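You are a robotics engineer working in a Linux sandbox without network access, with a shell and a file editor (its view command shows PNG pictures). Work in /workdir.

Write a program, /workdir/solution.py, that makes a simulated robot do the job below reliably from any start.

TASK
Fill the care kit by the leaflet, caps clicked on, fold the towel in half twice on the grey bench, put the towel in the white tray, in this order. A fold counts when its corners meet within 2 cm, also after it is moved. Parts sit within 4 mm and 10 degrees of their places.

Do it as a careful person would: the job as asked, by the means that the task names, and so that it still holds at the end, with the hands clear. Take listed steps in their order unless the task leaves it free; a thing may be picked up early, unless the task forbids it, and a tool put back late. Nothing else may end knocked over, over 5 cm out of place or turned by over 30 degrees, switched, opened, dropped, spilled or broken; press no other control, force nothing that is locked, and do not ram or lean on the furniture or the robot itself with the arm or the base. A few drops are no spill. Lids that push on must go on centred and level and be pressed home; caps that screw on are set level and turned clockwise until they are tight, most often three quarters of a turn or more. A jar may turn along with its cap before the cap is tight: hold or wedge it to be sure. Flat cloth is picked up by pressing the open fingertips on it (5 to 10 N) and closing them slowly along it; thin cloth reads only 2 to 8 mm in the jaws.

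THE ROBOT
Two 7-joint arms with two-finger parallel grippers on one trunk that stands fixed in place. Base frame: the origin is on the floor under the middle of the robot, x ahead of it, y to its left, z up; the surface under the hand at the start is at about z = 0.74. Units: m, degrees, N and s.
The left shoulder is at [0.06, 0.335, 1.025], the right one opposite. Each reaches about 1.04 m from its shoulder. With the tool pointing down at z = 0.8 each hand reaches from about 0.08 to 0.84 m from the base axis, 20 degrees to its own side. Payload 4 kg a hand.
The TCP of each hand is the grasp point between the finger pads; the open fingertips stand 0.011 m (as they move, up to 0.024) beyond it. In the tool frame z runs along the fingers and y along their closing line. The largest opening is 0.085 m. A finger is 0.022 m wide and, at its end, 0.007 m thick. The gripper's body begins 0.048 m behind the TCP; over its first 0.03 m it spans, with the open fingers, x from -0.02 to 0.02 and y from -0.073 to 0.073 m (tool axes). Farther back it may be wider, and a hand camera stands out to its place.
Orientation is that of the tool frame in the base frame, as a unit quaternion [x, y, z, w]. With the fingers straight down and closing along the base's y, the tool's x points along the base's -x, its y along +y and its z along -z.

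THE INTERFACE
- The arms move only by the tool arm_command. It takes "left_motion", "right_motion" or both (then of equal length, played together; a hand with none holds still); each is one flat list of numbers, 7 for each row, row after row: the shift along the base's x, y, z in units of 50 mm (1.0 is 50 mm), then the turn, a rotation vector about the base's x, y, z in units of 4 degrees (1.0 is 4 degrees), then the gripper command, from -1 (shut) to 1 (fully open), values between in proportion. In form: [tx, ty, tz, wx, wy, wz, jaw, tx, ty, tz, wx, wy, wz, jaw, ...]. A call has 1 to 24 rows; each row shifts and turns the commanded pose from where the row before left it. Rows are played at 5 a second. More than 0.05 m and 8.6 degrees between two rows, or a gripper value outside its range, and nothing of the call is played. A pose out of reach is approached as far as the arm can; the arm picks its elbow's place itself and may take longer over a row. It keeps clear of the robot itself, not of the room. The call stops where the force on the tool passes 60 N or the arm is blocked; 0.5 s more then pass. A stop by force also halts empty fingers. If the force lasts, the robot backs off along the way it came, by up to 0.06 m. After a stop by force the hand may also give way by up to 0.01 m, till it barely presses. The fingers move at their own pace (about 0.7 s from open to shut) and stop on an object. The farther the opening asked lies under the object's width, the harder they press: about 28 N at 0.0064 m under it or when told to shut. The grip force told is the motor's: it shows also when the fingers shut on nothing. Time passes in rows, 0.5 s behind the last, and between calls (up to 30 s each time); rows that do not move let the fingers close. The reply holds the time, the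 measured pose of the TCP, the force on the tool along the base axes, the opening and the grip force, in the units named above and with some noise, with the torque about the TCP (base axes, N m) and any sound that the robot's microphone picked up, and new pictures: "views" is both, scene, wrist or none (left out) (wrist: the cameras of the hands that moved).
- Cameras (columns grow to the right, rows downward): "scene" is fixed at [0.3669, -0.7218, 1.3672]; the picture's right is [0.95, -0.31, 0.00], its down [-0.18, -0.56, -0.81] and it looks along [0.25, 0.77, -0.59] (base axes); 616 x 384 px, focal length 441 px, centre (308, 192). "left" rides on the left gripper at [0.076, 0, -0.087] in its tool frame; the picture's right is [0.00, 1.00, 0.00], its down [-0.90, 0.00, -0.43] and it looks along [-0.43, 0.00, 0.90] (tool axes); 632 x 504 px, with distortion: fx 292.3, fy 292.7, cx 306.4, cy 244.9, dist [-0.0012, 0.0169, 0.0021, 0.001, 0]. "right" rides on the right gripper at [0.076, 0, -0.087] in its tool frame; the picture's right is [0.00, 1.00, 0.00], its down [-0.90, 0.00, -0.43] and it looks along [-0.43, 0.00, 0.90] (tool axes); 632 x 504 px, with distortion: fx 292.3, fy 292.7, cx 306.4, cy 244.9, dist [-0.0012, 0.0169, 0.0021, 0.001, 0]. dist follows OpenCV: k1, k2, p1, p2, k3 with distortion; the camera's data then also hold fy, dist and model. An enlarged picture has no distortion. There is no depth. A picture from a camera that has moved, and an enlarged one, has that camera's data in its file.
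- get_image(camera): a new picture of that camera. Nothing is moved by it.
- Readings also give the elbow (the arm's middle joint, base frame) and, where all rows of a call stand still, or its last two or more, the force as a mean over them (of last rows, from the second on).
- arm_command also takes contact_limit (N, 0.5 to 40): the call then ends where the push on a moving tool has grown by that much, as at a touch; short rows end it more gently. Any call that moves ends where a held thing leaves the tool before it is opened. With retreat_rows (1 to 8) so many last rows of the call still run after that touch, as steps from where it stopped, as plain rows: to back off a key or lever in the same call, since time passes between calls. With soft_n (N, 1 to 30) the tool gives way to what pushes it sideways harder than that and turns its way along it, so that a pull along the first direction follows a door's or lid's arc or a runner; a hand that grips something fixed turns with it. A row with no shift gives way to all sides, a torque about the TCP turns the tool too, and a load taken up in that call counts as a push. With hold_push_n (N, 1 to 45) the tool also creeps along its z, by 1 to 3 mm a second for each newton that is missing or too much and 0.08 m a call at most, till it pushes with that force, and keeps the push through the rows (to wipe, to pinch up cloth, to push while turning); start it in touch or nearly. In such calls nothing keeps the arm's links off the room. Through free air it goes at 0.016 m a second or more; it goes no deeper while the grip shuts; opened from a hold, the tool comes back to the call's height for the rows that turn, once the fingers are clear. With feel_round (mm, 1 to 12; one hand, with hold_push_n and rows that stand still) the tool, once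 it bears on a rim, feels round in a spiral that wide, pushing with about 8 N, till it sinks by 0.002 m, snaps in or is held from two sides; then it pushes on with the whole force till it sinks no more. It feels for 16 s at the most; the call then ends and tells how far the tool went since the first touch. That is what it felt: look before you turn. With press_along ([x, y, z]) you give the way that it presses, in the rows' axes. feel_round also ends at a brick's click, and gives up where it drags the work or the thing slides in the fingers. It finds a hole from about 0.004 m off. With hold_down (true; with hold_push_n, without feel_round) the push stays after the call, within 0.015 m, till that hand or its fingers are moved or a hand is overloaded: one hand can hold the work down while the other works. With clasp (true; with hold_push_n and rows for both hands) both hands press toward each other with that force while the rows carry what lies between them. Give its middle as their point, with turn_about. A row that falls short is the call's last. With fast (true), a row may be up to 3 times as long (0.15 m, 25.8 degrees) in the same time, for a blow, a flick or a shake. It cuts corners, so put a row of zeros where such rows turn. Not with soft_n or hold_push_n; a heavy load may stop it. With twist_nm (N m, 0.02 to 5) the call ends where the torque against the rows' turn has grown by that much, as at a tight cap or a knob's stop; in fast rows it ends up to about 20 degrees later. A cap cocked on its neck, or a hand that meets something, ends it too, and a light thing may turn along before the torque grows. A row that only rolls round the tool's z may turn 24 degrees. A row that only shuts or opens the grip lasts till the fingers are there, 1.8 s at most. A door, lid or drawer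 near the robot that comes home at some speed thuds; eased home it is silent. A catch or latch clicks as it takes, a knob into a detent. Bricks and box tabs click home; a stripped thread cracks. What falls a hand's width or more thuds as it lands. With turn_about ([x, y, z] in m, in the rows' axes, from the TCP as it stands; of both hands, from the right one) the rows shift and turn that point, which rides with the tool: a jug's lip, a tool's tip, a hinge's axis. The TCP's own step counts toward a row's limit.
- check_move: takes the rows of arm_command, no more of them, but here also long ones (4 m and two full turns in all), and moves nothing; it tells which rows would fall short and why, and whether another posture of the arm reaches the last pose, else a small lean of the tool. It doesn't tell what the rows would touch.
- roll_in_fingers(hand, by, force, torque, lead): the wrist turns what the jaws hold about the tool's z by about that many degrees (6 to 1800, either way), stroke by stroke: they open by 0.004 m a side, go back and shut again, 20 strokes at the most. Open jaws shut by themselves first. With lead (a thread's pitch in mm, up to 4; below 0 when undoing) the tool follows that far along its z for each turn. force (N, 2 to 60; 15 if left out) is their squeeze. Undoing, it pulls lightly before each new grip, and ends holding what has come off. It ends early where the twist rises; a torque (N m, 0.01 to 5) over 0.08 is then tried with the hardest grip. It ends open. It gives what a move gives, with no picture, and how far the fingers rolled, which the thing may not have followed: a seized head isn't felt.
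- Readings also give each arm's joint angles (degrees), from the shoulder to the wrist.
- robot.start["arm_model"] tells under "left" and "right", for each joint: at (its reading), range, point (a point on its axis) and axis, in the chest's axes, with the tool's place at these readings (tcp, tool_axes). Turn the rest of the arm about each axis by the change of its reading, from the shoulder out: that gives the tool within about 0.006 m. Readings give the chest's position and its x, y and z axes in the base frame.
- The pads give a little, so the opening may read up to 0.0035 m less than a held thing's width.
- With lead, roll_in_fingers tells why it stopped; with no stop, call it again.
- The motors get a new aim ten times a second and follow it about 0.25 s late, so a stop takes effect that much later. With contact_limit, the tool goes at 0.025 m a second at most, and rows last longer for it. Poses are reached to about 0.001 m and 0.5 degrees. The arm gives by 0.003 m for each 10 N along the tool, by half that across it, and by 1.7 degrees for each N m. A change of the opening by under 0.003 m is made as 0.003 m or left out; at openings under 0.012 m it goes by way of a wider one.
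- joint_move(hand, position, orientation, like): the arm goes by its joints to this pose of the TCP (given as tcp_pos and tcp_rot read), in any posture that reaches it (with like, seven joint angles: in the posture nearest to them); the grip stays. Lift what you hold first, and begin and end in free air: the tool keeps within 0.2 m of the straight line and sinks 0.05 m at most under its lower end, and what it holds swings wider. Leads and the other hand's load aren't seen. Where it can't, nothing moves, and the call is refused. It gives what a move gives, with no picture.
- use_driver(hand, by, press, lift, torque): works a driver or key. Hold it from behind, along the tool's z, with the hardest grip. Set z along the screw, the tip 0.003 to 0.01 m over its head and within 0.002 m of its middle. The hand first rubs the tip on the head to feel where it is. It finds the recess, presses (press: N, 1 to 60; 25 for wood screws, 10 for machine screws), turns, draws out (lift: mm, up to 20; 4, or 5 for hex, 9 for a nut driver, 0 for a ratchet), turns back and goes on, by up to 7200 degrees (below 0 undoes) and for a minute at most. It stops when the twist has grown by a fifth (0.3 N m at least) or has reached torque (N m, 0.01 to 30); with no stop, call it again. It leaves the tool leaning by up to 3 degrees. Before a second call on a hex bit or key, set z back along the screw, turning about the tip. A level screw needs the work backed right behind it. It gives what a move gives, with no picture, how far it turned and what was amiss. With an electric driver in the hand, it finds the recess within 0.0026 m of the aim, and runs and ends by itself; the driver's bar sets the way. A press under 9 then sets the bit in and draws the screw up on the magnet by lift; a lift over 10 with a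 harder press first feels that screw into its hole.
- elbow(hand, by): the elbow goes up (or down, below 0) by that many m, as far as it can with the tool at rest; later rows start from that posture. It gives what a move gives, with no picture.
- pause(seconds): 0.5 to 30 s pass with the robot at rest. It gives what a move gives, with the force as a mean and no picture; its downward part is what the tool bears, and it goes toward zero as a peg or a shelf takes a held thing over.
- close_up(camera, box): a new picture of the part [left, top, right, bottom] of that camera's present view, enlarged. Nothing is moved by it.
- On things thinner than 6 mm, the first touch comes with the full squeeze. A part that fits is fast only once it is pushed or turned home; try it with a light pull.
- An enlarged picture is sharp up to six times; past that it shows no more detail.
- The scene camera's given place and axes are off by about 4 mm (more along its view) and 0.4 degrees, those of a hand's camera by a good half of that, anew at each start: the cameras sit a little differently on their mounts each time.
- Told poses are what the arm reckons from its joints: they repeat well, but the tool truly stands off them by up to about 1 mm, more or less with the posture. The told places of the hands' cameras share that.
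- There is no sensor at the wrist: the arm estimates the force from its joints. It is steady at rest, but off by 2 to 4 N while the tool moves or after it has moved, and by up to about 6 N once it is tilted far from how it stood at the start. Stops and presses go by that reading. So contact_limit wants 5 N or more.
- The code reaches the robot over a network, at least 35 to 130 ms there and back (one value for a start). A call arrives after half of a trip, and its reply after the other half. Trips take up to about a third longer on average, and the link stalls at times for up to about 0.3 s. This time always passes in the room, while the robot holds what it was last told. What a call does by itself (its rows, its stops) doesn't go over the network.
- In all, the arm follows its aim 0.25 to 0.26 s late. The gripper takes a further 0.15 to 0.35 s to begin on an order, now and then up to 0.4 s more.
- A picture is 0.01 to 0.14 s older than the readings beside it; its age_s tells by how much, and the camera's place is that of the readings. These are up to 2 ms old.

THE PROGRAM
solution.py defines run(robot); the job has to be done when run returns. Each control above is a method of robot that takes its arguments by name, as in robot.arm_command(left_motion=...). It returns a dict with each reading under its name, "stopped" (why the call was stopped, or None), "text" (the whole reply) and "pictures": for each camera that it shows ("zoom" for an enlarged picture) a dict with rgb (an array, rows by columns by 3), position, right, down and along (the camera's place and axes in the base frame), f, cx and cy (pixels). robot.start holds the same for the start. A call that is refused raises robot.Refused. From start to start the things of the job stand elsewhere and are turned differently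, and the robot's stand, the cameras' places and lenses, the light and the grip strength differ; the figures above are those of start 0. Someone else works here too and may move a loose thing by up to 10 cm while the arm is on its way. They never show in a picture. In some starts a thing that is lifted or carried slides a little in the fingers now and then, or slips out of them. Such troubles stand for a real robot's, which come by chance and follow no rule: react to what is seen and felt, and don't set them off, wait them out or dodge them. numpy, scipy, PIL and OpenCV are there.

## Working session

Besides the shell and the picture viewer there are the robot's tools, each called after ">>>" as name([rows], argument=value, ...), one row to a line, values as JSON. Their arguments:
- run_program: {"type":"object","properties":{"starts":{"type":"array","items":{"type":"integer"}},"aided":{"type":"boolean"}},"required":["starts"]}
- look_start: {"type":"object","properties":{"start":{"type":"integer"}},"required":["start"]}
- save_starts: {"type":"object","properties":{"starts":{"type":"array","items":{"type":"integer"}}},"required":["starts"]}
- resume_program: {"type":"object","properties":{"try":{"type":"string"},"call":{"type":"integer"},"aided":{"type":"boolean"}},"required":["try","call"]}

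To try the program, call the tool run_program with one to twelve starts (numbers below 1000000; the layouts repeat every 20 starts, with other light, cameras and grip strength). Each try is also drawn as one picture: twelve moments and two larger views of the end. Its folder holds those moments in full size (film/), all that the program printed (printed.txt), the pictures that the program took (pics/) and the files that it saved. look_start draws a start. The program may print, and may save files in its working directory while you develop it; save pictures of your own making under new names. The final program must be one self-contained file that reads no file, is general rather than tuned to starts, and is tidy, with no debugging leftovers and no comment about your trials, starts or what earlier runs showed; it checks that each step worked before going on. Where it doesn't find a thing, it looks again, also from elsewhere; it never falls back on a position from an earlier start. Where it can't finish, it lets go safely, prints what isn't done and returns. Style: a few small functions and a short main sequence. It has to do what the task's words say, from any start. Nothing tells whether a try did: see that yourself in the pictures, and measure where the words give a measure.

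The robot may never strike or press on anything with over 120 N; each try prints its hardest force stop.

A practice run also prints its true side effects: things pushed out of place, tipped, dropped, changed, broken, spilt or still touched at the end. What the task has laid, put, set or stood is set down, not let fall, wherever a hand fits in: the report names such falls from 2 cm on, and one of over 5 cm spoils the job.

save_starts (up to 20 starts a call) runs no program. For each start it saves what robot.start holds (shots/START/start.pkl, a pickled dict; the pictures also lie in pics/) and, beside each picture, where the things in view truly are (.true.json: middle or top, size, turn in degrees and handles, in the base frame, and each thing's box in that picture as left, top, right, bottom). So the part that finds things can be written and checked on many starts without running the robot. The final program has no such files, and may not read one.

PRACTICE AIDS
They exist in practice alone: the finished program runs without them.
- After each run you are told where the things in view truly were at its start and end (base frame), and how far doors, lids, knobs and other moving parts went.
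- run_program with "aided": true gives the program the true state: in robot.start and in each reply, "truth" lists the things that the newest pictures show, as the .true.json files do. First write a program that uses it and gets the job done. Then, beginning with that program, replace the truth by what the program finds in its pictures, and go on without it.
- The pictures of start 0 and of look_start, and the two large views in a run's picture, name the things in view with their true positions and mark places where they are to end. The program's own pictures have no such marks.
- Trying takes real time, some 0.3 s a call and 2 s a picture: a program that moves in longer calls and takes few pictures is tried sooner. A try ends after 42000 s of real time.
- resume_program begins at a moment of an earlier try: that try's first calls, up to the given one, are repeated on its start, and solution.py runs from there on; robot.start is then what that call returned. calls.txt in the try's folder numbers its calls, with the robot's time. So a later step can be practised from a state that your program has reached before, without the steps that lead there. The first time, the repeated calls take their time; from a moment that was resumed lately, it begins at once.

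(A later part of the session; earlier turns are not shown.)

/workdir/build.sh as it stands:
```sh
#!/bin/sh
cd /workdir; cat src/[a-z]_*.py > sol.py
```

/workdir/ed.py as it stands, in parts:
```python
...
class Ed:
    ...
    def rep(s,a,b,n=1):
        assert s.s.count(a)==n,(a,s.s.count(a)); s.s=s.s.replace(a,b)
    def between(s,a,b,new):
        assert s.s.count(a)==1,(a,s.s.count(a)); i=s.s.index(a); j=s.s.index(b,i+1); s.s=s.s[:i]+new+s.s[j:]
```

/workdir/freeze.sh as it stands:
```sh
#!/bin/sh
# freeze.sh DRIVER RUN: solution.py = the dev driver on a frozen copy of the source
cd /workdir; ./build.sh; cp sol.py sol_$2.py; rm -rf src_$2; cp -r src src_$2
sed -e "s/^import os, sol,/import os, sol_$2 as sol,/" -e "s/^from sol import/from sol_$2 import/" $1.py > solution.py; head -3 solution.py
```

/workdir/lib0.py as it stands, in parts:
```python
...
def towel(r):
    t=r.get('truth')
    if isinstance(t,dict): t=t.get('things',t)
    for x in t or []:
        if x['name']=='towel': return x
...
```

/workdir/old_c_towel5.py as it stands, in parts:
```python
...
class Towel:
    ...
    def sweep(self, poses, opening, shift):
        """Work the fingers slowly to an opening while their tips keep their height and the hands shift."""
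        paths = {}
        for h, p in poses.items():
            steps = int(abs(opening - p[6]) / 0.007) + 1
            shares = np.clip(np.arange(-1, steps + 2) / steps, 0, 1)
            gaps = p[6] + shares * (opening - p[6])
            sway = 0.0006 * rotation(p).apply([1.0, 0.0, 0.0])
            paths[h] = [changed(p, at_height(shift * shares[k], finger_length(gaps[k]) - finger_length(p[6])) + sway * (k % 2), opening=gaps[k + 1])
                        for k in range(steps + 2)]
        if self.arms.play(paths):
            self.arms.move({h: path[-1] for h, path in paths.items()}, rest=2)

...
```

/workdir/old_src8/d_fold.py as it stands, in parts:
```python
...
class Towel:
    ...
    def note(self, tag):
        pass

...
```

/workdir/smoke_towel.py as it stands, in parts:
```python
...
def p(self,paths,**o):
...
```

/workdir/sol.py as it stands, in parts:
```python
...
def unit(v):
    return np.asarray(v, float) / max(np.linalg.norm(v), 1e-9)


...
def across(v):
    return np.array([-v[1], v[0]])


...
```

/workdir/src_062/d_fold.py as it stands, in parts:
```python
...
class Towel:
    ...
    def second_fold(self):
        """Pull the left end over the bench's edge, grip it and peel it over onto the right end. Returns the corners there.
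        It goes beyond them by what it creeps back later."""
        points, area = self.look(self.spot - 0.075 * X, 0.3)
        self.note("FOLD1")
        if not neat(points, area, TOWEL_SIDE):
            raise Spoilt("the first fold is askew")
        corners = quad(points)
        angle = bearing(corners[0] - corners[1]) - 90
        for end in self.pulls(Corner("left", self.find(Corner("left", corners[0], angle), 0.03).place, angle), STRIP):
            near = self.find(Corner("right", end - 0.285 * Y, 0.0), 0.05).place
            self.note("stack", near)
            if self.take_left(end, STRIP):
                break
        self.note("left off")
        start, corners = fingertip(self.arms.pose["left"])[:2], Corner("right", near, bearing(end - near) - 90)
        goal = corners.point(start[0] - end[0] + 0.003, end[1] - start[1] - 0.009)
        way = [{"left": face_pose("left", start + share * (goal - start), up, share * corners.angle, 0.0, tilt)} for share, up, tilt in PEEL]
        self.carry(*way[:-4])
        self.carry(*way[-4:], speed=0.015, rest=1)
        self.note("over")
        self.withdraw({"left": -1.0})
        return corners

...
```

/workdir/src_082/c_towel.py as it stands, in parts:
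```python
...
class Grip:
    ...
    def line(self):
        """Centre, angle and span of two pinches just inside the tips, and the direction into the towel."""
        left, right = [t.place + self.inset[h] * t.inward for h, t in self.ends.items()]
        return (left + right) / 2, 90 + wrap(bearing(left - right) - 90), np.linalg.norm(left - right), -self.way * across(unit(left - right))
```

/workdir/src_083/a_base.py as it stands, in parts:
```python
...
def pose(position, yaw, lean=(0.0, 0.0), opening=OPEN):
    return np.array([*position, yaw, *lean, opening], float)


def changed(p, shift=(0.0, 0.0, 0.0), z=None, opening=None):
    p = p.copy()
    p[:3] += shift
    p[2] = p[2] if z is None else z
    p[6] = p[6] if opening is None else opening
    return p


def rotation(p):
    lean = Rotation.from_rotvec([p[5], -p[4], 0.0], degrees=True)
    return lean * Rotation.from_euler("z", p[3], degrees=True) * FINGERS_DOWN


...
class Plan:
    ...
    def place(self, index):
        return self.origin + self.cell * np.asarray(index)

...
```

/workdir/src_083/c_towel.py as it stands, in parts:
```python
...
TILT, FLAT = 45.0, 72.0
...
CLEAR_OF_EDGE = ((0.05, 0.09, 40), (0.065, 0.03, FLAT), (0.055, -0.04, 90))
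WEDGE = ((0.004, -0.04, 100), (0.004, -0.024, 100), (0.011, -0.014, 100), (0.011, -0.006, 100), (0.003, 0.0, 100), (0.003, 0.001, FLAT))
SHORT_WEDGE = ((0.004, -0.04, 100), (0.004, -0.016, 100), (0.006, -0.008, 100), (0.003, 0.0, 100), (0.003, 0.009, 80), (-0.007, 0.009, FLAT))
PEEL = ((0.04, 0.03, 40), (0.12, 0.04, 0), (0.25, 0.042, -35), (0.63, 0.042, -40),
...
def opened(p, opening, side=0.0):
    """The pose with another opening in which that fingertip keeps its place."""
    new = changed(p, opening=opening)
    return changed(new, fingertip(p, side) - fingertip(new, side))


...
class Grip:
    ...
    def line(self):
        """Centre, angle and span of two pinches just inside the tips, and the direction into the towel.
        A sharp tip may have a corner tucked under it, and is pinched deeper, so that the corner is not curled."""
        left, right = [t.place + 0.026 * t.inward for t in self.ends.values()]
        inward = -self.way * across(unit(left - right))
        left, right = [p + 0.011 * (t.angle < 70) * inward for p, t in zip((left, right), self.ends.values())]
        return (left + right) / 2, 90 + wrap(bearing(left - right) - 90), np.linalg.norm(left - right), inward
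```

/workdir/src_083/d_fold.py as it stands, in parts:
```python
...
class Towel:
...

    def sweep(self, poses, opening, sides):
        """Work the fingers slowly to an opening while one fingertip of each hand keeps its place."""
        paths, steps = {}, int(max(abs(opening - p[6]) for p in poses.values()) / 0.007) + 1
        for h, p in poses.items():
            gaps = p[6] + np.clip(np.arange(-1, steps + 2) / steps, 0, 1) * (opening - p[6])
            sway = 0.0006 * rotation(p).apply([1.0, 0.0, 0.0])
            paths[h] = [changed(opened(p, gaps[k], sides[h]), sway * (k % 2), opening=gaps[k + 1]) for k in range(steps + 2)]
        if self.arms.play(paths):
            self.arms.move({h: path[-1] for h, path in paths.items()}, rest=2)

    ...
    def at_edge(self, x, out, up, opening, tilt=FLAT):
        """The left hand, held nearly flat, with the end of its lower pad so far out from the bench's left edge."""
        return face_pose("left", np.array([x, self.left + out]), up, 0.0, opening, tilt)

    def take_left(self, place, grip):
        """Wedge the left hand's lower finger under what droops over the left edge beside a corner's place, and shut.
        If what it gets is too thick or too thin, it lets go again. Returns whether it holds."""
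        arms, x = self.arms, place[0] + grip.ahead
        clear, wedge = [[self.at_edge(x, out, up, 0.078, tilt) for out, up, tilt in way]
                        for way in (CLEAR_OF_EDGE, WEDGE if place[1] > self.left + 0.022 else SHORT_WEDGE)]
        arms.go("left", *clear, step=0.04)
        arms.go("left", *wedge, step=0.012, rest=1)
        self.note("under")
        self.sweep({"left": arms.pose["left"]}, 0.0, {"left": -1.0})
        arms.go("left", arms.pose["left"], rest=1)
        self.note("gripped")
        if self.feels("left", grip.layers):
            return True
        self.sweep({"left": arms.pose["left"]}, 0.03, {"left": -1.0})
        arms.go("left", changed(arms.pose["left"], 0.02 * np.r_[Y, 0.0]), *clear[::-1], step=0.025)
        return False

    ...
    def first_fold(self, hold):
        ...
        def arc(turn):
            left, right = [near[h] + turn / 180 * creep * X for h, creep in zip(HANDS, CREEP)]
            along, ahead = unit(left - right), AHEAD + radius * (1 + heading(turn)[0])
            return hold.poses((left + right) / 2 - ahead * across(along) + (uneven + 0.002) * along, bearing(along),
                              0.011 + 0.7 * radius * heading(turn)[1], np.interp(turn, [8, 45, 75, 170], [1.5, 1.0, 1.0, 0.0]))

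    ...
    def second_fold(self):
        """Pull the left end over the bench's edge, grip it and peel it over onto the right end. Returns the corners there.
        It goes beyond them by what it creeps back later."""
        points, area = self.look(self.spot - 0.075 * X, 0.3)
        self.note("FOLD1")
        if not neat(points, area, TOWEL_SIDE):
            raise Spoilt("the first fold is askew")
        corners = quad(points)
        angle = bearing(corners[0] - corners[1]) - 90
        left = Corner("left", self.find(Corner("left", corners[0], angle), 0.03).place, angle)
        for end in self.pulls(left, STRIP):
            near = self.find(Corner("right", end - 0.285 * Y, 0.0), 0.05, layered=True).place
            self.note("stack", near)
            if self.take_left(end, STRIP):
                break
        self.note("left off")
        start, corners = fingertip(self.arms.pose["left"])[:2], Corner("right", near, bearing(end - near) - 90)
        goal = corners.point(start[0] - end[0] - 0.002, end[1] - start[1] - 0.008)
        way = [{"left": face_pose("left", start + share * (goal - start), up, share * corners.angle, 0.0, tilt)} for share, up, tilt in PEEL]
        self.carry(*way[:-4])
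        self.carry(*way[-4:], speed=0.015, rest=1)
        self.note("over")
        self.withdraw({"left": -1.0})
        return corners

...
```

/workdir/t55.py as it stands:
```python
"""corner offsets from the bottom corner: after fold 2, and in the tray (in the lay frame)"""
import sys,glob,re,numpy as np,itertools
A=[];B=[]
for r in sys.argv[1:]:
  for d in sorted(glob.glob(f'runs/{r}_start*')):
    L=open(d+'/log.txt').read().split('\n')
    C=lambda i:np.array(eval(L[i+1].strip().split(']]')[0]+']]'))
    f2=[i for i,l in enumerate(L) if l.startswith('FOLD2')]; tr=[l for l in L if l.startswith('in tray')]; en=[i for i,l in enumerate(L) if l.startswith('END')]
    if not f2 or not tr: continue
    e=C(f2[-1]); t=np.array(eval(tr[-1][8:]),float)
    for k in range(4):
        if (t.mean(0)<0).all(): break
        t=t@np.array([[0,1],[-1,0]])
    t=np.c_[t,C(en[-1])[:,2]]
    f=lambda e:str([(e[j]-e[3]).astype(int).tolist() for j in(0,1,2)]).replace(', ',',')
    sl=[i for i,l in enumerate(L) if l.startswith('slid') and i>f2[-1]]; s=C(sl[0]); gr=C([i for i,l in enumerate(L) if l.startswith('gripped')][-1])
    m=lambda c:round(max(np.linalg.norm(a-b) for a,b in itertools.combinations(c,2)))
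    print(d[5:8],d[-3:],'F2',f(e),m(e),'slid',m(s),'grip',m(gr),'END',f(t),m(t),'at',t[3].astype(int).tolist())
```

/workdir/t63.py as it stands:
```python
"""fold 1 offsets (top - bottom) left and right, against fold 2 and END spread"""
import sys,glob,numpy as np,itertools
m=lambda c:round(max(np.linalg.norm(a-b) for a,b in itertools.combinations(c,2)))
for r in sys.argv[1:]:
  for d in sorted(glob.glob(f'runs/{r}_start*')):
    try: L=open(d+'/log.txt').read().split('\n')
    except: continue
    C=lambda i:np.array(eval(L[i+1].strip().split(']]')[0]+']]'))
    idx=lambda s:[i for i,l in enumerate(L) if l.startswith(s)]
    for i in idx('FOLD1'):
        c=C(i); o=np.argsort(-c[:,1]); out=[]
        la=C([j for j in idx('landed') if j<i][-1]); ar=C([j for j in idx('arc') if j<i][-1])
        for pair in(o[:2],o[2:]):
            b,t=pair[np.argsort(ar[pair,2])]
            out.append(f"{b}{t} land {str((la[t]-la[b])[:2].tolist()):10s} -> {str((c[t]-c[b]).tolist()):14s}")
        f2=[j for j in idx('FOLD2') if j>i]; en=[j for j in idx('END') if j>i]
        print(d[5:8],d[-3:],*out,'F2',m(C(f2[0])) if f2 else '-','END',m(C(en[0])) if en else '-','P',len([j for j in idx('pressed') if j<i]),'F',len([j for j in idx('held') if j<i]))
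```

```bash
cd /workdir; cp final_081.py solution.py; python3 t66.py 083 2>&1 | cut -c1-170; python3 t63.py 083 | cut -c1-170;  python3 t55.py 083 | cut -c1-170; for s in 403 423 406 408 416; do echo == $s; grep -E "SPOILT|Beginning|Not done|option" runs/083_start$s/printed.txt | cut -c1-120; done
```

```text
 3 083 403 w3.2,3.7 pinch-c1 -1,10    lifted c1 1,-13,-1     | 13 c0 -1,-5,9      | 10 P2F2  [[-34,6,-21]]w2.1
 3 083 423 w3.1,3.5 pinch-c1 -3,7     lifted c1 1,-13,-4     | 14 c0 -1,-4,9      | 10 P2F3  [[-29,1,-20]]w1.6
 6 083 406 w2.8,3.1 pinch-c1 -14,23   lifted c1 16,-27,-15   | 35 c0 9,26,-1      | 28 P3F2  [[-34,1,-13]]w1.5
 8 083 408 w3.6,4.0 pinch-c1 -22,6    lifted c1 39,-35,-12   | 54 c0 -1,-1,10     | 10 P1F2  [[-27,-3,-19]]w2.2
 9 083 409 w3.7,1.9 pinch-c1 -15,17   lifted c1 1,-21,-2     | 21 c0 12,42,12     | 45 P1F2 F1 1,-11,-1 F2 3,11,-3  [[-23,-8,-15]]w1.9
11 083 411 w3.4,5.3 pinch-c1 -27,-1   lifted c1 6,9,-29      | 31 c0 0,1,7        |  7 P1F2 F1 -4,-5,-1 F2 -4,1,-2  [[-24,1,-24]]w1.9
12 083 412 w4.0,2.5 pinch-c1 -6,22    lifted c1 11,-34,-9    | 37 c0 0,1,-5       |  5 P1F2 F1 -1,-6,2 F2 -5,4,-1  [[-26,-8,-22]]w1.5
13 083 413 w3.0,3.3 pinch-c1 -9,19    lifted c1 12,-15,-22   | 29 c0 -1,9,-12     | 15 P1F2 F1 2,-9,2 F2 -3,7,0  [[-19,-10,-13]]w1.9
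15 083 415 w4.1,9.2 pinch-c1 -14,18   lifted c1 -2,-32,-12   | 34 c0 2,-9,-10     | 14 P1F2 F1 -3,-7,0 F2 -3,4,1  [[-24,-6,-17],[99,-3,12]]w2.0
16 083 416 w3.2,4.0 pinch-c1 -1,8     lifted c1 -10,-6,-8    | 14 c0 -11,85,-194  |212 P3F2  [[-25,9,-18]]w1.5
17 083 417 w10.0,2.4 pinch-c1 -12,24   lifted c1 13,-20,-35   | 42 c0 39,17,12     | 44 P1F2 F1 1,3,0 F2 2,-6,1  [[-25,0,-23]]w1.9
19 083 419 w4.3,5.5 pinch-c1 -19,-3   lifted c1 9,4,-30      | 32 c0 0,-3,9       |  9 P1F2 F1 -5,-3,0 F2 -4,-3,0  [[-22,0,-27]]w1.9
083 403 10 land [-7, -1]   -> [-12, 4, 18]   23 land [12, 4]    -> [12, -5, 1]    F2 40 END - P 2 F 2
083 409 21 land [4, -10]   -> [1, -11, -1]   30 land [12, 7]    -> [6, -3, 1]     F2 18 END 19 P 1 F 2
083 411 21 land [7, -9]    -> [-4, -5, -1]   30 land [12, 4]    -> [4, 0, 11]     F2 11 END 9 P 1 F 2
083 412 21 land [2, -9]    -> [-1, -6, 2]    30 land [18, 9]    -> [4, -5, 8]     F2 14 END 22 P 1 F 2
083 413 21 land [5, -8]    -> [2, -9, 2]     30 land [14, 4]    -> [3, -3, 1]     F2 16 END 13 P 1 F 2
083 415 21 land [1, -8]    -> [-3, -7, 0]    30 land [5, 12]    -> [-7, 7, 12]    F2 16 END 11 P 1 F 2
083 417 21 land [5, 0]     -> [1, 3, 0]      30 land [9, 10]    -> [-5, 5, 2]     F2 15 END 13 P 1 F 2
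083 419 21 land [4, -8]    -> [-5, -3, 0]    30 land [5, 12]    -> [-4, 0, 9]     F2 11 END 9 P 1 F 2
083 423 21 land [8, -14]   -> [8, -14, -2]   30 land [12, 8]    -> [2, 1, 7]      F2 15 END 18 P 2 F 3
083 409 F2 [[2,-5,1],[6,6,14],[3,-5,17]] 18 slid 16 grip 19 END [[1,-3,1],[11,12,6],[-2,4,5]] 19 at [-78, -76, 1]
083 411 F2 [[0,-4,3],[-5,-7,5],[-1,-8,7]] 11 slid 10 grip 14 END [[0,-6,4],[-7,-1,4],[-4,1,6]] 9 at [-81, -70, 1]
083 412 F2 [[6,-13,-1],[-3,-5,5],[2,-9,6]] 14 slid 13 grip 15 END [[6,-13,-1],[-6,4,5],[-1,2,6]] 22 at [-80, -74, 2]
083 413 F2 [[1,-5,0],[2,0,14],[5,-7,14]] 16 slid 15 grip 21 END [[-2,-5,2],[-2,2,9],[0,7,7]] 13 at [-83, -75, 1]
083 415 F2 [[-8,1,2],[-4,-2,15],[-1,-6,14]] 16 slid 14 grip 25 END [[-9,1,3],[-5,2,10],[-2,5,10]] 11 at [-75, -76, 1]
083 417 F2 [[-6,4,2],[0,-8,9],[-2,-2,8]] 15 slid 15 grip 25 END [[-9,2,0],[-6,1,10],[-6,9,8]] 13 at [-82, -79, 1]
083 419 F2 [[-6,-1,6],[-4,-7,8],[0,-4,8]] 11 slid 10 grip 17 END [[-5,-2,5],[0,-2,6],[-2,6,6]] 9 at [-76, -79, 1]
083 423 F2 [[1,-3,1],[11,8,5],[4,-5,4]] 15 slid 15 grip 16 END [[-1,-1,5],[12,12,5],[4,3,7]] 18 at [-89, -72, 1]
== 403
== 423
== 406
== 408
== 416
```

```bash
cd /workdir && ls runs/083_start403 | head -40; cat lg.py; for s in 403 423 406 408 416; do echo == $s; grep -E "SPOILT|Beginning|Not done|option|^look|^held|^pressed|^FOLD|neat" runs/083_start$s/log.txt | cut -c1-60; done
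```

```text
calls.txt
film
film.png
joints.jsonl
log.txt
pics
printed.txt
snap_00_look.pkl
snap_01_look.pkl
snap_02_find.pkl
snap_03_find.pkl
snap_04_find.pkl
snap_05_find.pkl
snap_06_look.pkl
snap_07_look.pkl
snap_08_find.pkl
snap_09_find.pkl
snap_10_find.pkl
snap_11_look.pkl
snap_12_find.pkl
snap_13_find.pkl
snap_14_find.pkl
snap_15_FOLD1.pkl
snap_16_find.pkl
snap_17_find.pkl
snap_18_find.pkl
snap_19_find.pkl
snap_20_FOLD2.pkl
snap_21_find.pkl
solution.py
"""lg.py RUN START [from to]: compact towel log"""
import sys,re
L=open(f'runs/{sys.argv[1]}_start{sys.argv[2]}/log.txt').read().split('\n')
L=L[max([i for i,l in enumerate(L) if l.startswith('KIT done')],default=0):]
out=[];i=0;last=None
while i<len(L):
    l=L[i]
    if ' real' in l and i+1<len(L) and L[i+1].strip().startswith('[['):
        tag=l.split(' t')[0].strip() if not l.startswith('look') else ' '.join(l.split()[:3]); t=re.search(r't(\d+)\.\d real',l).group(1)
        c=L[i+1].strip().split(']]')[0].replace(', ',',')+']]'; w=re.findall(r' w([\d.]+)',l)
        if c!=last or tag.startswith(('look','grip','right')): out.append(f'{tag} t{t} {c} w{w[0]},{w[1]}')
        last=c; i+=2; continue
    if not l.startswith(('option','   corner','   neat','untwist','   now','bench','  tray')): out.append(l.replace(', ',',').replace('.0,',',').replace('.0]',']')[:170])
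    i+=1
a,b=(int(x) for x in sys.argv[3:5]) if len(sys.argv)>3 else (0,999)
print('\n'.join(out[a:b]))
== 403
look area 0.0229 t24.9 real21 stop=None |l [0.554, 0.058, 1.
option [689.0, 72.0] 113 0.103 {'left': 180, 'right': -15} T
pressed    t34.5 real37 stop=None |l [0.669, 0.124, 0.765] F
look area 0.0530 t63.4 real188 stop=None |l [0.532, 0.059, 1
Beginning anew: the towel's corner did not come along
look area 0.0703 t124.9 real363 stop=None |l [0.531, 0.059, 
option [535.0, 9.0] 205 0.174 {'left': 0, 'right': 0} False
option [535.0, 9.0] 25 0.174 {'left': 180, 'right': 180} Tru
pressed    t132.7 real371 stop=None |l [0.617, 0.046, 0.763]
look area 0.0813 t160.4 real447 stop=None |l [0.531, 0.059, 
held       t218.8 real588 stop=None |l [0.42, 0.33, 0.797] F
look area 0.0837 t243.7 real649 stop=None |l [0.532, 0.058, 
held       t300.7 real770 stop=None |l [0.429, 0.319, 0.798]
FOLD1      t340.4 real859 stop=None |l [0.395, 0.14, 1.092] 
   neat [155.0, 307.0] 0.0437 0.915
FOLD2      t385.7 real951 stop=None |l [0.505, 0.082, 0.952]
   neat [157.0, 169.0] 0.022 0.831
Beginning anew: the right hand did not get all layers
look area 0.0127 t467.5 real1183 stop=None |l [0.532, 0.061,
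Not done: fold the towel twice, put the towel in the tray (d
== 423
look area 0.0229 t24.9 real20 stop=None |l [0.554, 0.058, 1.
option [688.0, 72.0] 113 0.103 {'left': 180, 'right': -15} T
pressed    t33.9 real35 stop=None |l [0.668, 0.122, 0.765] F
look area 0.0613 t64.9 real178 stop=None |l [0.532, 0.06, 1.
option [421.0, 83.0] 93 0.14 {'left': 180, 'right': 0} True
pressed    t73.3 real186 stop=None |l [0.419, 0.155, 0.763] 
look area 0.0794 t100.9 real286 stop=None |l [0.532, 0.06, 1
held       t158.8 real443 stop=None |l [0.413, 0.319, 0.797]
look area 0.0854 t183.9 real502 stop=None |l [0.532, 0.058, 
held       t246.5 real653 stop=None |l [0.431, 0.329, 0.798]
look area 0.0847 t276.6 real720 stop=None |l [0.533, 0.06, 1
held       t333.7 real858 stop=None |l [0.42, 0.32, 0.798] F
FOLD1      t374.5 real978 stop=None |l [0.395, 0.141, 1.093]
   neat [154.0, 307.0] 0.0433 0.914
FOLD2      t418.6 real1063 stop=None |l [0.498, 0.072, 0.952
   neat [153.0, 169.0] 0.0224 0.869
   neat [155.0, 156.0] 0.022 0.904
== 406
look area 0.0225 t20.9 real17 stop=None |l [0.47, 0.271, 1.0
option [590.0, 230.0] 116 0.117 {'left': 180, 'right': 165} 
pressed    t29.8 real30 stop=None |l [0.563, 0.29, 0.765] F[
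look area 0.0642 t58.8 real153 stop=None |l [0.532, 0.21, 1.
option [545.0, 164.0] 181 0.173 {'left': 0, 'right': 0} True
pressed    t67.1 real163 stop=None |l [0.455, 0.16, 0.763] F
look area 0.0694 t96.2 real276 stop=None |l [0.47, 0.272, 1.
option [439.0, 247.0] 94 0.193 {'left': 180, 'right': 0} Tru
pressed    t104.0 real283 stop=None |l [0.431, 0.344, 0.762]
look area 0.0765 t130.8 real365 stop=None |l [0.532, 0.21, 1
held       t187.4 real517 stop=None |l [0.431, 0.481, 0.8] F
look area 0.0852 t217.3 real585 stop=None |l [0.532, 0.209, 
held       t281.9 real766 stop=None |l [0.428, 0.471, 0.799]
Beginning anew: the corners are not clean
look area 0.0633 t325.4 real879 stop=None |l [0.533, 0.21, 1
Not done: fold the towel twice, put the towel in the tray (d
== 408
look area 0.0215 t24.8 real22 stop=None |l [0.351, 0.02, 1.0
option [481.0, 39.0] 129 0.089 {'left': 0, 'right': 0} True
pressed    t32.9 real37 stop=None |l [0.459, 0.088, 0.765] F
look area 0.0668 t63.5 real170 stop=None |l [0.37, 0.119, 1.
held       t121.2 real354 stop=None |l [0.341, 0.329, 0.798]
look area 0.0836 t156.8 real432 stop=None |l [0.432, 0.058, 
held       t213.8 real586 stop=None |l [0.337, 0.319, 0.798]
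Beginning anew: the corners are not clean
look area 0.0664 t259.6 real702 stop=None |l [0.431, 0.058, 
Beginning anew: the right hand did not get the corner
look area 0.0448 t302.2 real787 stop=None |l [0.43, 0.058, 1
Not done: fold the towel twice, put the towel in the tray (d
== 416
look area 0.0222 t24.4 real21 stop=None |l [0.575, 0.043, 1.
option [712.0, 51.0] 116 0.112 {'left': 180, 'right': 30} Fa
option [659.0, 94.0] 0 0.082 {'left': 180, 'right': 180} Tru
pressed    t33.2 real39 stop=None |l [0.703, 0.099, 0.764] F
look area 0.0371 t66.3 real217 stop=None |l [0.574, -0.012, 
option [504.0, 72.0] 87 0.082 {'left': 180, 'right': 0} True
pressed    t74.9 real226 stop=None |l [0.505, 0.118, 0.764] 
look area 0.0811 t105.6 real321 stop=None |l [0.531, 0.059, 
held       t161.2 real470 stop=None |l [0.418, 0.32, 0.796] 
look area 0.0842 t186.0 real528 stop=None |l [0.532, 0.058, 
Beginning anew: the right hand did not get the corner
look area 0.0698 t218.8 real591 stop=None |l [0.532, 0.059, 
option [426.0, 102.0] 102 0.185 {'left': 180, 'right': 0} Tr
pressed    t226.5 real597 stop=None |l [0.406, 0.194, 0.762]
look area 0.0746 t253.5 real668 stop=None |l [0.532, 0.06, 1
held       t310.4 real792 stop=None |l [0.421, 0.321, 0.797]
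look area 0.0832 t339.6 real870 stop=None |l [0.533, 0.06, 1
Not done: fold the towel twice, put the towel in the tray (d
```

```bash
cd /workdir && cat t68.py; cat mont.py | head -40
```

```text
import sys,glob,re,pickle,numpy as np,cv2
from sol import *
import sol; sol.print=lambda *a:None
tiles=[];seen=set()
for d in sorted(glob.glob('runs/082_start*')+glob.glob('runs/080_start*')+glob.glob('runs/070_start*'),key=lambda d:(int(d[-3:])%20,-int(d[5:8]))):
    n=int(d[-3:])%20
    if n in seen: continue
    fs=sorted(glob.glob(d+'/snap_*look.pkl'))
    if not fs: continue
    seen.add(n); L=open(d+'/log.txt').read().split('\n'); p=[i for i,l in enumerate(L) if l.startswith('pressed')][0]
    P=[np.array(eval(x)) for x in re.findall(r'\|[lr] (\[[^\]]*\])',L[p])]
    s=pickle.load(open(fs[0],'rb')); pic=s['wide']['left']; c=s['corners']
    plan=Plan(P[0][:2]-[0.02,0.03],0.075,0.0004,BENCH_Z+0.008)
    im=np.clip(plan.draw(pic,pic['rgb'].astype(np.float32)),0,255).astype(np.uint8)[:,:,::-1].copy()
    ix=lambda q:tuple(int(v) for v in plan.index(q)[::-1])
    cv2.circle(im,ix(c[1]),4,(0,255,0),-1); u=unit(P[0][:2]-P[1][:2]); w=across(u)
    for k in(-1,1): cv2.line(im,ix(P[0][:2]+k*0.022*w-0.011*u),ix(P[0][:2]+k*0.022*w+0.011*u),(255,0,0),2)
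    im=im[::-1,::-1].copy(); cv2.putText(im,f'{n}',(4,18),0,0.7,(0,0,0),2); tiles.append(im)
while len(tiles)%5: tiles.append(tiles[0]*0)
cv2.imwrite('viz/a.png',np.vstack([np.hstack(tiles[i:i+5]) for i in range(0,len(tiles),5)]))
import sys
from PIL import Image, ImageDraw
run, ncols, width = sys.argv[1], int(sys.argv[2]), int(sys.argv[3])
names = sys.argv[4:]
ims = []
for n in names:
    box = None
    if ":" in n:
        n, b = n.split(":"); box = tuple(map(int, b.split(",")))
    r = run
    if "/" in n:
        r, n = n.split("/")
    im = Image.open(f"runs/{r}/pics/{n}.png").convert("RGB")
    if box: im = im.crop(box)
    im = im.resize((width, int(width * im.height / im.width)), Image.LANCZOS)
    ImageDraw.Draw(im).text((4, 4), r[-3:] + " " + n, fill=(255, 255, 0))
    ims.append(im)
h = max(i.height for i in ims)
out = Image.new("RGB", (ncols * width, h * -(-len(ims) // ncols)))
for k, im in enumerate(ims):
    out.paste(im, (k % ncols * width, k // ncols * h))
out.save("viz/a.png")
```

```bash
cd /workdir && python3 t68.py 2>&1 | tail -3; python3 -c "
from PIL import Image; im=Image.open('viz/a.png'); print(im.size)"
```

```text
(1875, 1500)
```

View /workdir/viz/a.png

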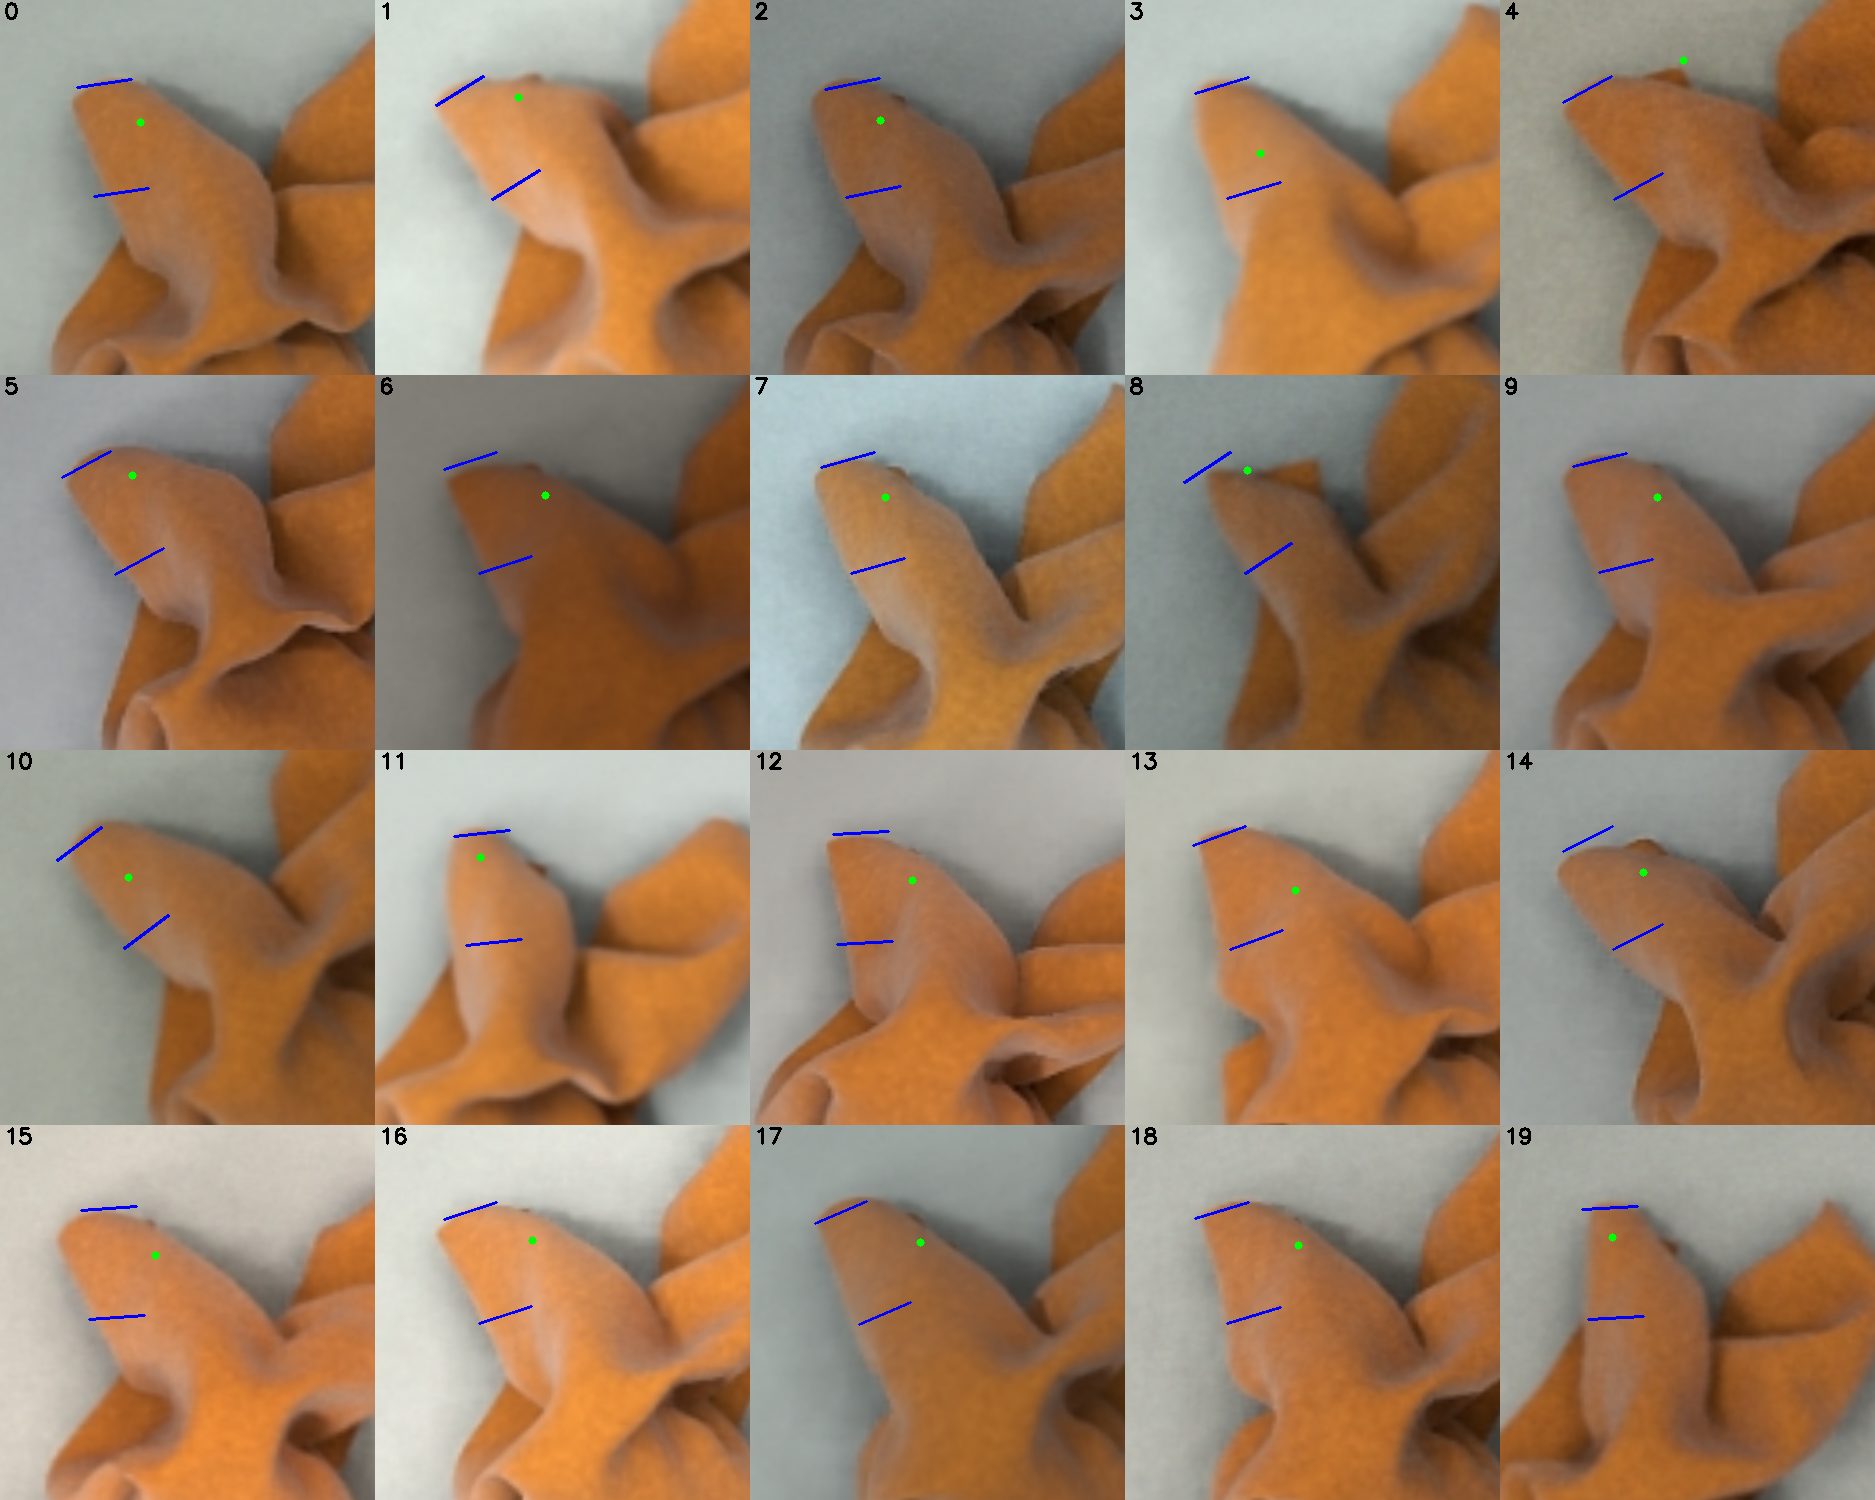

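```bash
cd /workdir && python3 - <<'E'
from ed import Ed
with Ed('src/c_towel.py') as e:
    e.between('        """Centre, angle and span of two pinches just inside the tips','        return (left + right) / 2, 90','''        """Centre, angle and span of two pinches just inside the tips, and the direction into the towel."""
        left, right = [t.place + 0.026 * t.inward for t in self.ends.values()]
''')
    e.rep('np.linalg.norm(left - right), inward','np.linalg.norm(left - right), -self.way * across(unit(left - right))')
with Ed('src/d_fold.py') as e:
    e.rep('end[1] - start[1] - 0.008)','end[1] - start[1] - 0.009)')
    e.rep('(uneven + 0.002) * along','(uneven + 0.0045) * along')
E
./build.sh; python3 t67.py 070 077 080 082 | cut -c1-175
```

```text
 0 070 tip a 83 q0.80 n1 c1-tip 3,0,1      slid -25,16,-9    under -22,16,16    grip -19,18,16    [[-20,0,-22]]w1.9  seen 0.012 1 F1 -3,-4,0
 0 077 tip a 84 q0.65 n1 c1-tip 3,1,1      slid -26,10,-13   under -26,-2,16    grip -24,8,15     [[-24,2,-13]]w2.0  seen 0.01 1 F1 -4,-6,0
 0 080 tip a 84 q0.71 n1 c1-tip 1,0,1      slid -27,16,-9    under -25,16,13    grip -24,16,17    [[-25,1,-22]]w2.0  seen 0.01 1 F1 3,7,0
 1 070 tip a 82 q0.79 n1 c1-tip 4,1,1      slid -26,16,-10   under -23,16,17    grip -21,18,17    [[-21,1,-22]]w1.9  seen 0.013 1 F1 3,-7,2
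 1 080 tip a 92 q0.82 n1 c1-tip 1,3,1      slid -24,14,-14   under -22,14,10    grip -21,18,17    [[-22,1,-24]]w2.0  seen 0.017 1 F1 -3,1,1
 2 070 tip a 81 q0.76 n1 c1-tip 0,0,1      slid -25,17,-10   under -24,16,17    grip -20,19,19    [[-21,3,-24]]w1.9  seen 0.013 1 F1 -4,-1,2
 2 077 tip a 86 q0.84 n1 c1-tip 0,5,1      slid -33,11,-15   under -30,8,8      grip -28,20,10    [[-25,-7,-24]]w2.0 seen 0.009 1 F1 -3,-5,1
 3 070 tip a 93 q0.51 n1 c1-tip -2,-1,1    slid -24,17,-9    under -22,14,11    grip -22,12,5     [[-21,-8,-13]]w2.1 seen 0.019 1 F1 6,-7,1
 3 077 tip a 96 q0.58 n1 c1-tip 3,-3,1     slid -25,14,-3    under -23,10,14    grip -11,-2,22    [[-10,12,-5]]w2.0  seen 0.016 1 F1 11,-7,11
 3 082 tip a 97 q0.40 n1 c1-tip 6,10,6     slid 10,-17,18    under 7,-29,17     grip 9,-29,16     [[10,15,23]]w2.0   seen 0.016 1 F1 50,-39,15
 3 082 tip a 97 q0.48 n1 c1-tip 0,2,6      slid -22,17,2     under -16,4,27     grip 5,-14,20     [[5,14,6]]w2.1     seen 0.019 1 F1 26,-29,16
 4 070 tip a 83 q0.81 n1 c1-tip 3,-1,1     slid -28,20,-6    under -22,16,22    grip -19,18,18    [[-20,2,-23]]w1.9  seen 0.017 1 F1 0,-1,2
 5 070 tip a113 q0.05 n2 c1-tip 6,5,1      slid -21,16,-9    under -18,11,14    grip -20,18,18    [[-20,2,-23]]w2.0  seen 0.012 1 F1 -1,-6,2
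 5 082 tip a 84 q0.85 n1 c1-tip 3,-1,1     slid -26,15,-9    under -22,16,11    grip -23,17,16    [[-24,0,-23]]w1.5  seen 0.014 1 F1 0,-4,2
 6 082 tip a 82 q0.51 n1 c1-tip 0,1,1      slid -24,15,-11   under -18,19,3     grip -18,20,4     [[-19,-12,-20]]w1.6 seen 0.019 1 F1 10,1,1
 7 070 tip a 80 q0.61 n1 c1-tip 3,1,1      slid -26,16,-14   under -22,18,18    grip -21,19,18    [[-21,2,-24]]w2.0  seen 0.009 1 F1 -6,-2,2
 8 070 tip a 81 q0.67 n1 c1-tip 4,0,1      slid -27,17,-2    under -24,10,20    grip -22,12,16    [[-23,2,-18]]w2.1  seen 0.013 1 F1 -1,0,2
 9 082 tip a 99 q0.78 n1 c1-tip 0,4,1      slid -28,16,-8    under -18,16,0     grip -23,20,2     [[-21,-14,-20]]w1.6 seen 0.016 1 F1 -10,-12,-2
10 070 tip a 91 q0.90 n1 c1-tip 2,3,1      slid -30,15,-17   under -28,9,19     grip -25,12,15    [[-24,1,-17]]w2.0  seen 0.012 1 F1 2,2,1
10 080 tip a 91 q0.96 n1 c1-tip -1,0,1     slid -29,14,-13   under -25,5,11     grip -24,9,14     [[-25,1,-14]]w2.1  seen 0.013 1 F1 4,-11,2
11 070 tip a 87 q0.84 n1 c1-tip 4,2,5      slid -25,18,-6    under -21,7,22     grip -21,11,15    [[-22,1,-15]]w1.9  seen 0.013 1 F1 -3,-10,4
11 080 tip a 95 q0.43 n1 c1-tip 4,6,6      slid -24,24,-8    under -19,18,25    grip -19,22,19    [[-20,2,-27]]w1.9  seen 0.018 1 F1 -2,-6,5
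11 082 tip a 89 q0.79 n1 c1-tip 3,1,5      slid 2,3,4        under -18,24,15    grip -18,27,9     [[-20,1,-22]]w1.9  seen -0.003 2 F1 
12 077 tip a 85 q0.84 n1 c1-tip 2,3,3      slid -26,21,-2    under -22,20,7     grip -23,20,9     [[-24,-7,-23]]w1.5 seen 0.017 1 F1 0,2,2
12 080 tip a 93 q0.46 n1 c1-tip 4,9,1      slid -24,20,-11   under -16,22,6     grip -18,23,7     [[-18,-10,-25]]w1.7 seen 0.023 1 F1 5,-4,1
12 082 tip a 94 q0.78 n1 c1-tip 7,5,1      slid -20,18,-9    under -13,17,3     grip -18,19,4     [[-19,-12,-21]]w2.0 seen 0.019 1 F1 7,-10,2
13 077 tip a 80 q0.52 n1 c1-tip 0,2,1      slid -24,16,-10   under -19,17,7     grip -25,21,16    [[-25,-1,-26]]w1.5 seen 0.019 1 F1 -3,-4,0
13 080 tip a 90 q0.35 n1 c1-tip 6,9,1      slid -25,18,-11   under -20,22,4     grip -21,22,6     [[-20,-11,-23]]w1.6 seen 0.022 1 F1 4,-7,1
13 082 tip a 91 q0.25 n1 c1-tip 4,7,1      slid -24,10,-9    under -19,13,3     grip -21,14,5     [[-20,-9,-15]]w2.0 seen 0.015 1 F1 5,-13,1
14 077 tip a 87 q0.95 n1 c1-tip 1,-1,1     slid -25,14,-11   under -22,14,14    grip -22,14,15    [[-23,0,-19]]w1.9  seen 0.014 1 F1 -7,-9,-1
14 080 tip a 89 q0.93 n1 c1-tip 3,2,1      slid -26,12,-13   under -23,8,13     grip -22,16,16    [[-22,0,-21]]w2.0  seen 0.012 1 F1 0,-13,0
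15 077 tip a 99 q0.32 n2 c1-tip 3,-14,1    slid -23,7,-8     under -20,9,6      grip -19,14,4     [[-19,-10,-15]]w1.5 seen 0.018 1 F1 4,-10,3
15 082 tip a 89 q0.98 n1 c1-tip 1,1,1      slid -29,15,-3    under -24,12,10    grip -24,11,14    [[-22,0,-15]]w1.6  seen 0.013 1 F1 3,-10,2
16 080 tip a 82 q0.58 n1 c1-tip 0,4,1      slid -27,13,-11   under -20,17,4     grip -20,18,5     [[-19,-10,-19]]w1.6 seen 0.017 1 F1 5,-11,2
16 082 tip a 85 q0.66 n1 c1-tip 4,-1,1     slid -24,12,-8    under -19,12,4     grip -19,14,4     [[-17,-10,-15]]w2.1 seen 0.015 1 F1 8,-8,2
17 077 tip a 94 q0.91 n1 c1-tip 5,5,1      slid -23,16,-9    under -14,14,1     grip -16,18,2     [[-15,-14,-20]]w1.6 seen 0.018 1 F1 7,-5,1
17 080 tip a 85 q0.42 n1 c1-tip 3,5,1      slid -25,16,-10   under -17,18,4     grip -18,18,5     [[-18,-11,-19]]w2.1 seen 0.02 1 F1 5,-5,2
17 082 tip a 90 q0.59 n1 c1-tip 3,6,1      slid -25,14,-10   under -18,18,3     grip -19,18,3     [[-18,-13,-19]]w1.6 seen 0.019 1 F1 4,-14,1
18 077 tip a 87 q0.41 n1 c1-tip 2,5,1      slid -26,16,-10   under -19,20,6     grip -19,19,6     [[-18,-10,-21]]w1.5 seen 0.021 1 F1 2,-4,2
18 080 tip a 87 q0.48 n1 c1-tip 2,5,1      slid -23,15,-10   under -16,17,5     grip -16,18,6     [[-17,-10,-20]]w1.6 seen 0.02 1 F1 9,-11,2
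19 077 tip a 84 q0.36 n1 c1-tip 2,2,1      slid -22,12,-10   under -17,12,3     grip -17,14,3     [[-16,-11,-15]]w2.2 seen 0.015 1 F1 6,0,2
19 080 tip a 82 q0.81 n1 c1-tip 1,-1,1     slid -24,12,-13   under -20,12,3     grip -24,16,10    [[-23,-5,-19]]w1.6 seen 0.014 1 F1 2,2,0
```

```bash
cd /workdir && rm -rf src_083b && cp -r src src_083b && python3 - <<'E'
from ed import Ed
with Ed('src/d_fold.py') as e:
    e.rep('''    def sweep(self, poses, opening, sides):
        """Work the fingers slowly to an opening while one fingertip of each hand keeps its place."""
''','''    def sweep(self, poses, opening, sides, slide=np.zeros(3)):
        """Work the fingers slowly to an opening while one fingertip of each hand keeps its place, or slides so far."""
''')
    e.rep('''            gaps = p[6] + np.clip(np.arange(-1, steps + 2) / steps, 0, 1) * (opening - p[6])
            sway = 0.0006 * rotation(p).apply([1.0, 0.0, 0.0])
            paths[h] = [changed(opened(p, gaps[k], sides[h]), sway * (k % 2), opening=gaps[k + 1]) for k in range(steps + 2)]
''','''            shares = np.clip(np.arange(-1, steps + 2) / steps, 0, 1)
            gaps, sway = p[6] + shares * (opening - p[6]), 0.0006 * rotation(p).apply([1.0, 0.0, 0.0])
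            paths[h] = [changed(opened(p, gaps[k], sides[h]), sway * (k % 2) + shares[k] * slide, opening=gaps[k + 1]) for k in range(steps + 2)]
''')
    e.rep('''        arms, x = self.arms, place[0] + grip.ahead
        clear, wedge = [[self.at_edge(x, out, up, 0.078, tilt) for out, up, tilt in way]
                        for way in (CLEAR_OF_EDGE, WEDGE if place[1] > self.left + 0.022 else SHORT_WEDGE)]
''','''        arms, x, short = self.arms, place[0] + grip.ahead, place[1] < self.left + 0.022
        clear, wedge = [[self.at_edge(x, out, up, 0.078, tilt) for out, up, tilt in way]
                        for way in (CLEAR_OF_EDGE, SHORT_WEDGE if short else WEDGE)]
''')
    e.rep('''        self.note("under")
''','''        self.note("under")
        if short:
            self.sweep({"left": arms.pose["left"]}, 0.03, {"left": -1.0})
            self.note("half")
            self.sweep({"left": arms.pose["left"]}, 0.013, {"left": -1.0}, 0.014 * np.r_[Y, 0.0])
            self.note("stroked")
''')
with Ed('src/c_towel.py') as e:
    e.rep('(0.003, 0.009, 80), (-0.007, 0.009, FLAT))','(0.003, 0.009, 80), (-0.021, 0.009, FLAT))')
E
sed -n '/    def play/,/    def seen/p' src/a_base.py | head -120; ./build.sh; python3 smoke_towel.py exp_towel23 7 2>&1 | tail -2 | cut -c1-300
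```

```text
    def play(self, paths, **options):
        """Play paths of any length; an arm that falls short gets a second try."""
        for first in range(0, len(next(iter(paths.values()))), 24):
            part = {h: path[first:first + 24] for h, path in paths.items()}
            why = self.send(part, options)
            if why == FELL_SHORT:
                print("   short", {h: ((self.pose[h] - path[-1])[:6] * [1000, 1000, 1000, 1, 1, 1]).round().tolist() for h, path in part.items()})
                again = self.lines([{h: path[-1] for h, path in part.items()}], 0.03, 2)
                why = self.send({h: path[:24] for h, path in again.items()}, options)
            if why:
                return why
        return None

    def astray(self, hand):
        """Whether the hand is off its commanded pose without pressing on something."""
        turn = Rotation.from_quat(self.reply[hand + "_tcp_rot"]) * rotation(self.pose[hand]).inv()
        off = np.linalg.norm(self.position(hand) - self.pose[hand][:3]) > 0.008 or turn.magnitude() > np.radians(6)
        return off and np.linalg.norm(self.force(hand)) < 9

    def lines(self, goals, step, rest):
        """Paths that go straight through the goals, each a dict of poses by hand, then stand for rest rows."""
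        paths = {hand: [self.pose[hand]] for hand in goals[0]}
        for goal in goals:
            spans = [np.abs(goal[hand] - path[-1]) for hand, path in paths.items()]
            count = max(max(np.linalg.norm(s[:3]) / step, (s[3] + np.linalg.norm(s[4:6])) / 8.4) for s in spans)
            for hand, path in paths.items():
                path += list(np.linspace(path[-1], goal[hand], max(int(np.ceil(count - 1e-6)), 1) + 1)[1:])
        return {hand: path[1:] + path[-1:] * rest for hand, path in paths.items()}

    def move(self, *goals, step=0.04, rest=0, **options):
        return self.play(self.lines(goals, step, rest), **options)

    def go(self, hand, *poses, **options):
        return self.move(*[{hand: p} for p in poses], **options)

    def reaches(self, *goals):
        """Whether the hands could go straight through the goals, eight at the most."""
        motions = {}
        for hand in goals[0]:
            nodes = [self.pose[hand]] + [goal[hand] for goal in goals]
            motions[hand + "_motion"] = rows(nodes[0], [p for a, b in zip(nodes, nodes[1:]) for p in np.linspace(a, b, 4)[1:]])
        try:
            self.checked = self.robot.check_move(**motions)["text"]
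            return "short" not in self.checked
        except self.robot.Refused:
            return False

    def twisted(self, hand):
        """Whether the arm has wound itself round its shoulder or has turned its wrist over."""
        joints, p = self.reply[hand + "_joint angles"], self.pose[hand]
        toward = -SIDE[hand] * bearing(p[:3] - WRIST_TO_TCP * rotation(p).apply(UP) - SHOULDER[hand])
        return joints[1] < 0 or abs(joints[0] - toward) > 75 or joints[5] < 0

    def untwist(self, hand, p=None):
        """If the arm is twisted, go by its joints to a pose, or to the present one, in the usual posture."""
        if not self.twisted(hand):
            return
        p = self.pose[hand] if p is None else p
        wrist = p[:3] - WRIST_TO_TCP * rotation(p).apply(UP)
        like = [-SIDE[hand] * bearing(wrist - SHOULDER[hand]) - 15, 25, -25, 100, 10, 60, SIDE[hand] * (easy_yaw(hand, wrist) - p[3])]
        print("untwist", hand, self.reply[hand + "_joint angles"])
        try:
            self.reply = self.robot.joint_move(hand=hand, position=p[:3].tolist(), orientation=rotation(p).as_quat().tolist(),
                                               like=[float(np.clip(j, -170, 170)) for j in like])
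        except self.robot.Refused as why:
            print("   now refused", why)
            return
        print("   now", self.reply[hand + "_joint angles"], self.reply["t"])
        self.pose[hand] = changed(p, opening=self.pose[hand][6])
        self.sync(hand)

    def seen(self, hand):
7 143 294 {} GAPS {'tip': 0.028, 'rightgrip': 0.021, 'offered': 0.011, 'combed': 0.011, 'right off': 0.011, 'both': 0.014} LOW {'look area 0.0471l': -0.004, 'look area 0.0471r': -0.004, 'pressedl': -0.007, 'pressedr': -0.007, 'shutl': -0.001, 'shutr': -0.001, 'findl': -0.006, 'drawnl': 0.001, 'drawn
```

```bash
cd /workdir && ./freeze.sh exp_towel23 084
```

```text
import sys; sys.path.insert(0,'/workdir')
import os, sol_084 as sol, dev, json, pickle, glob, copy
from sol_084 import *
```

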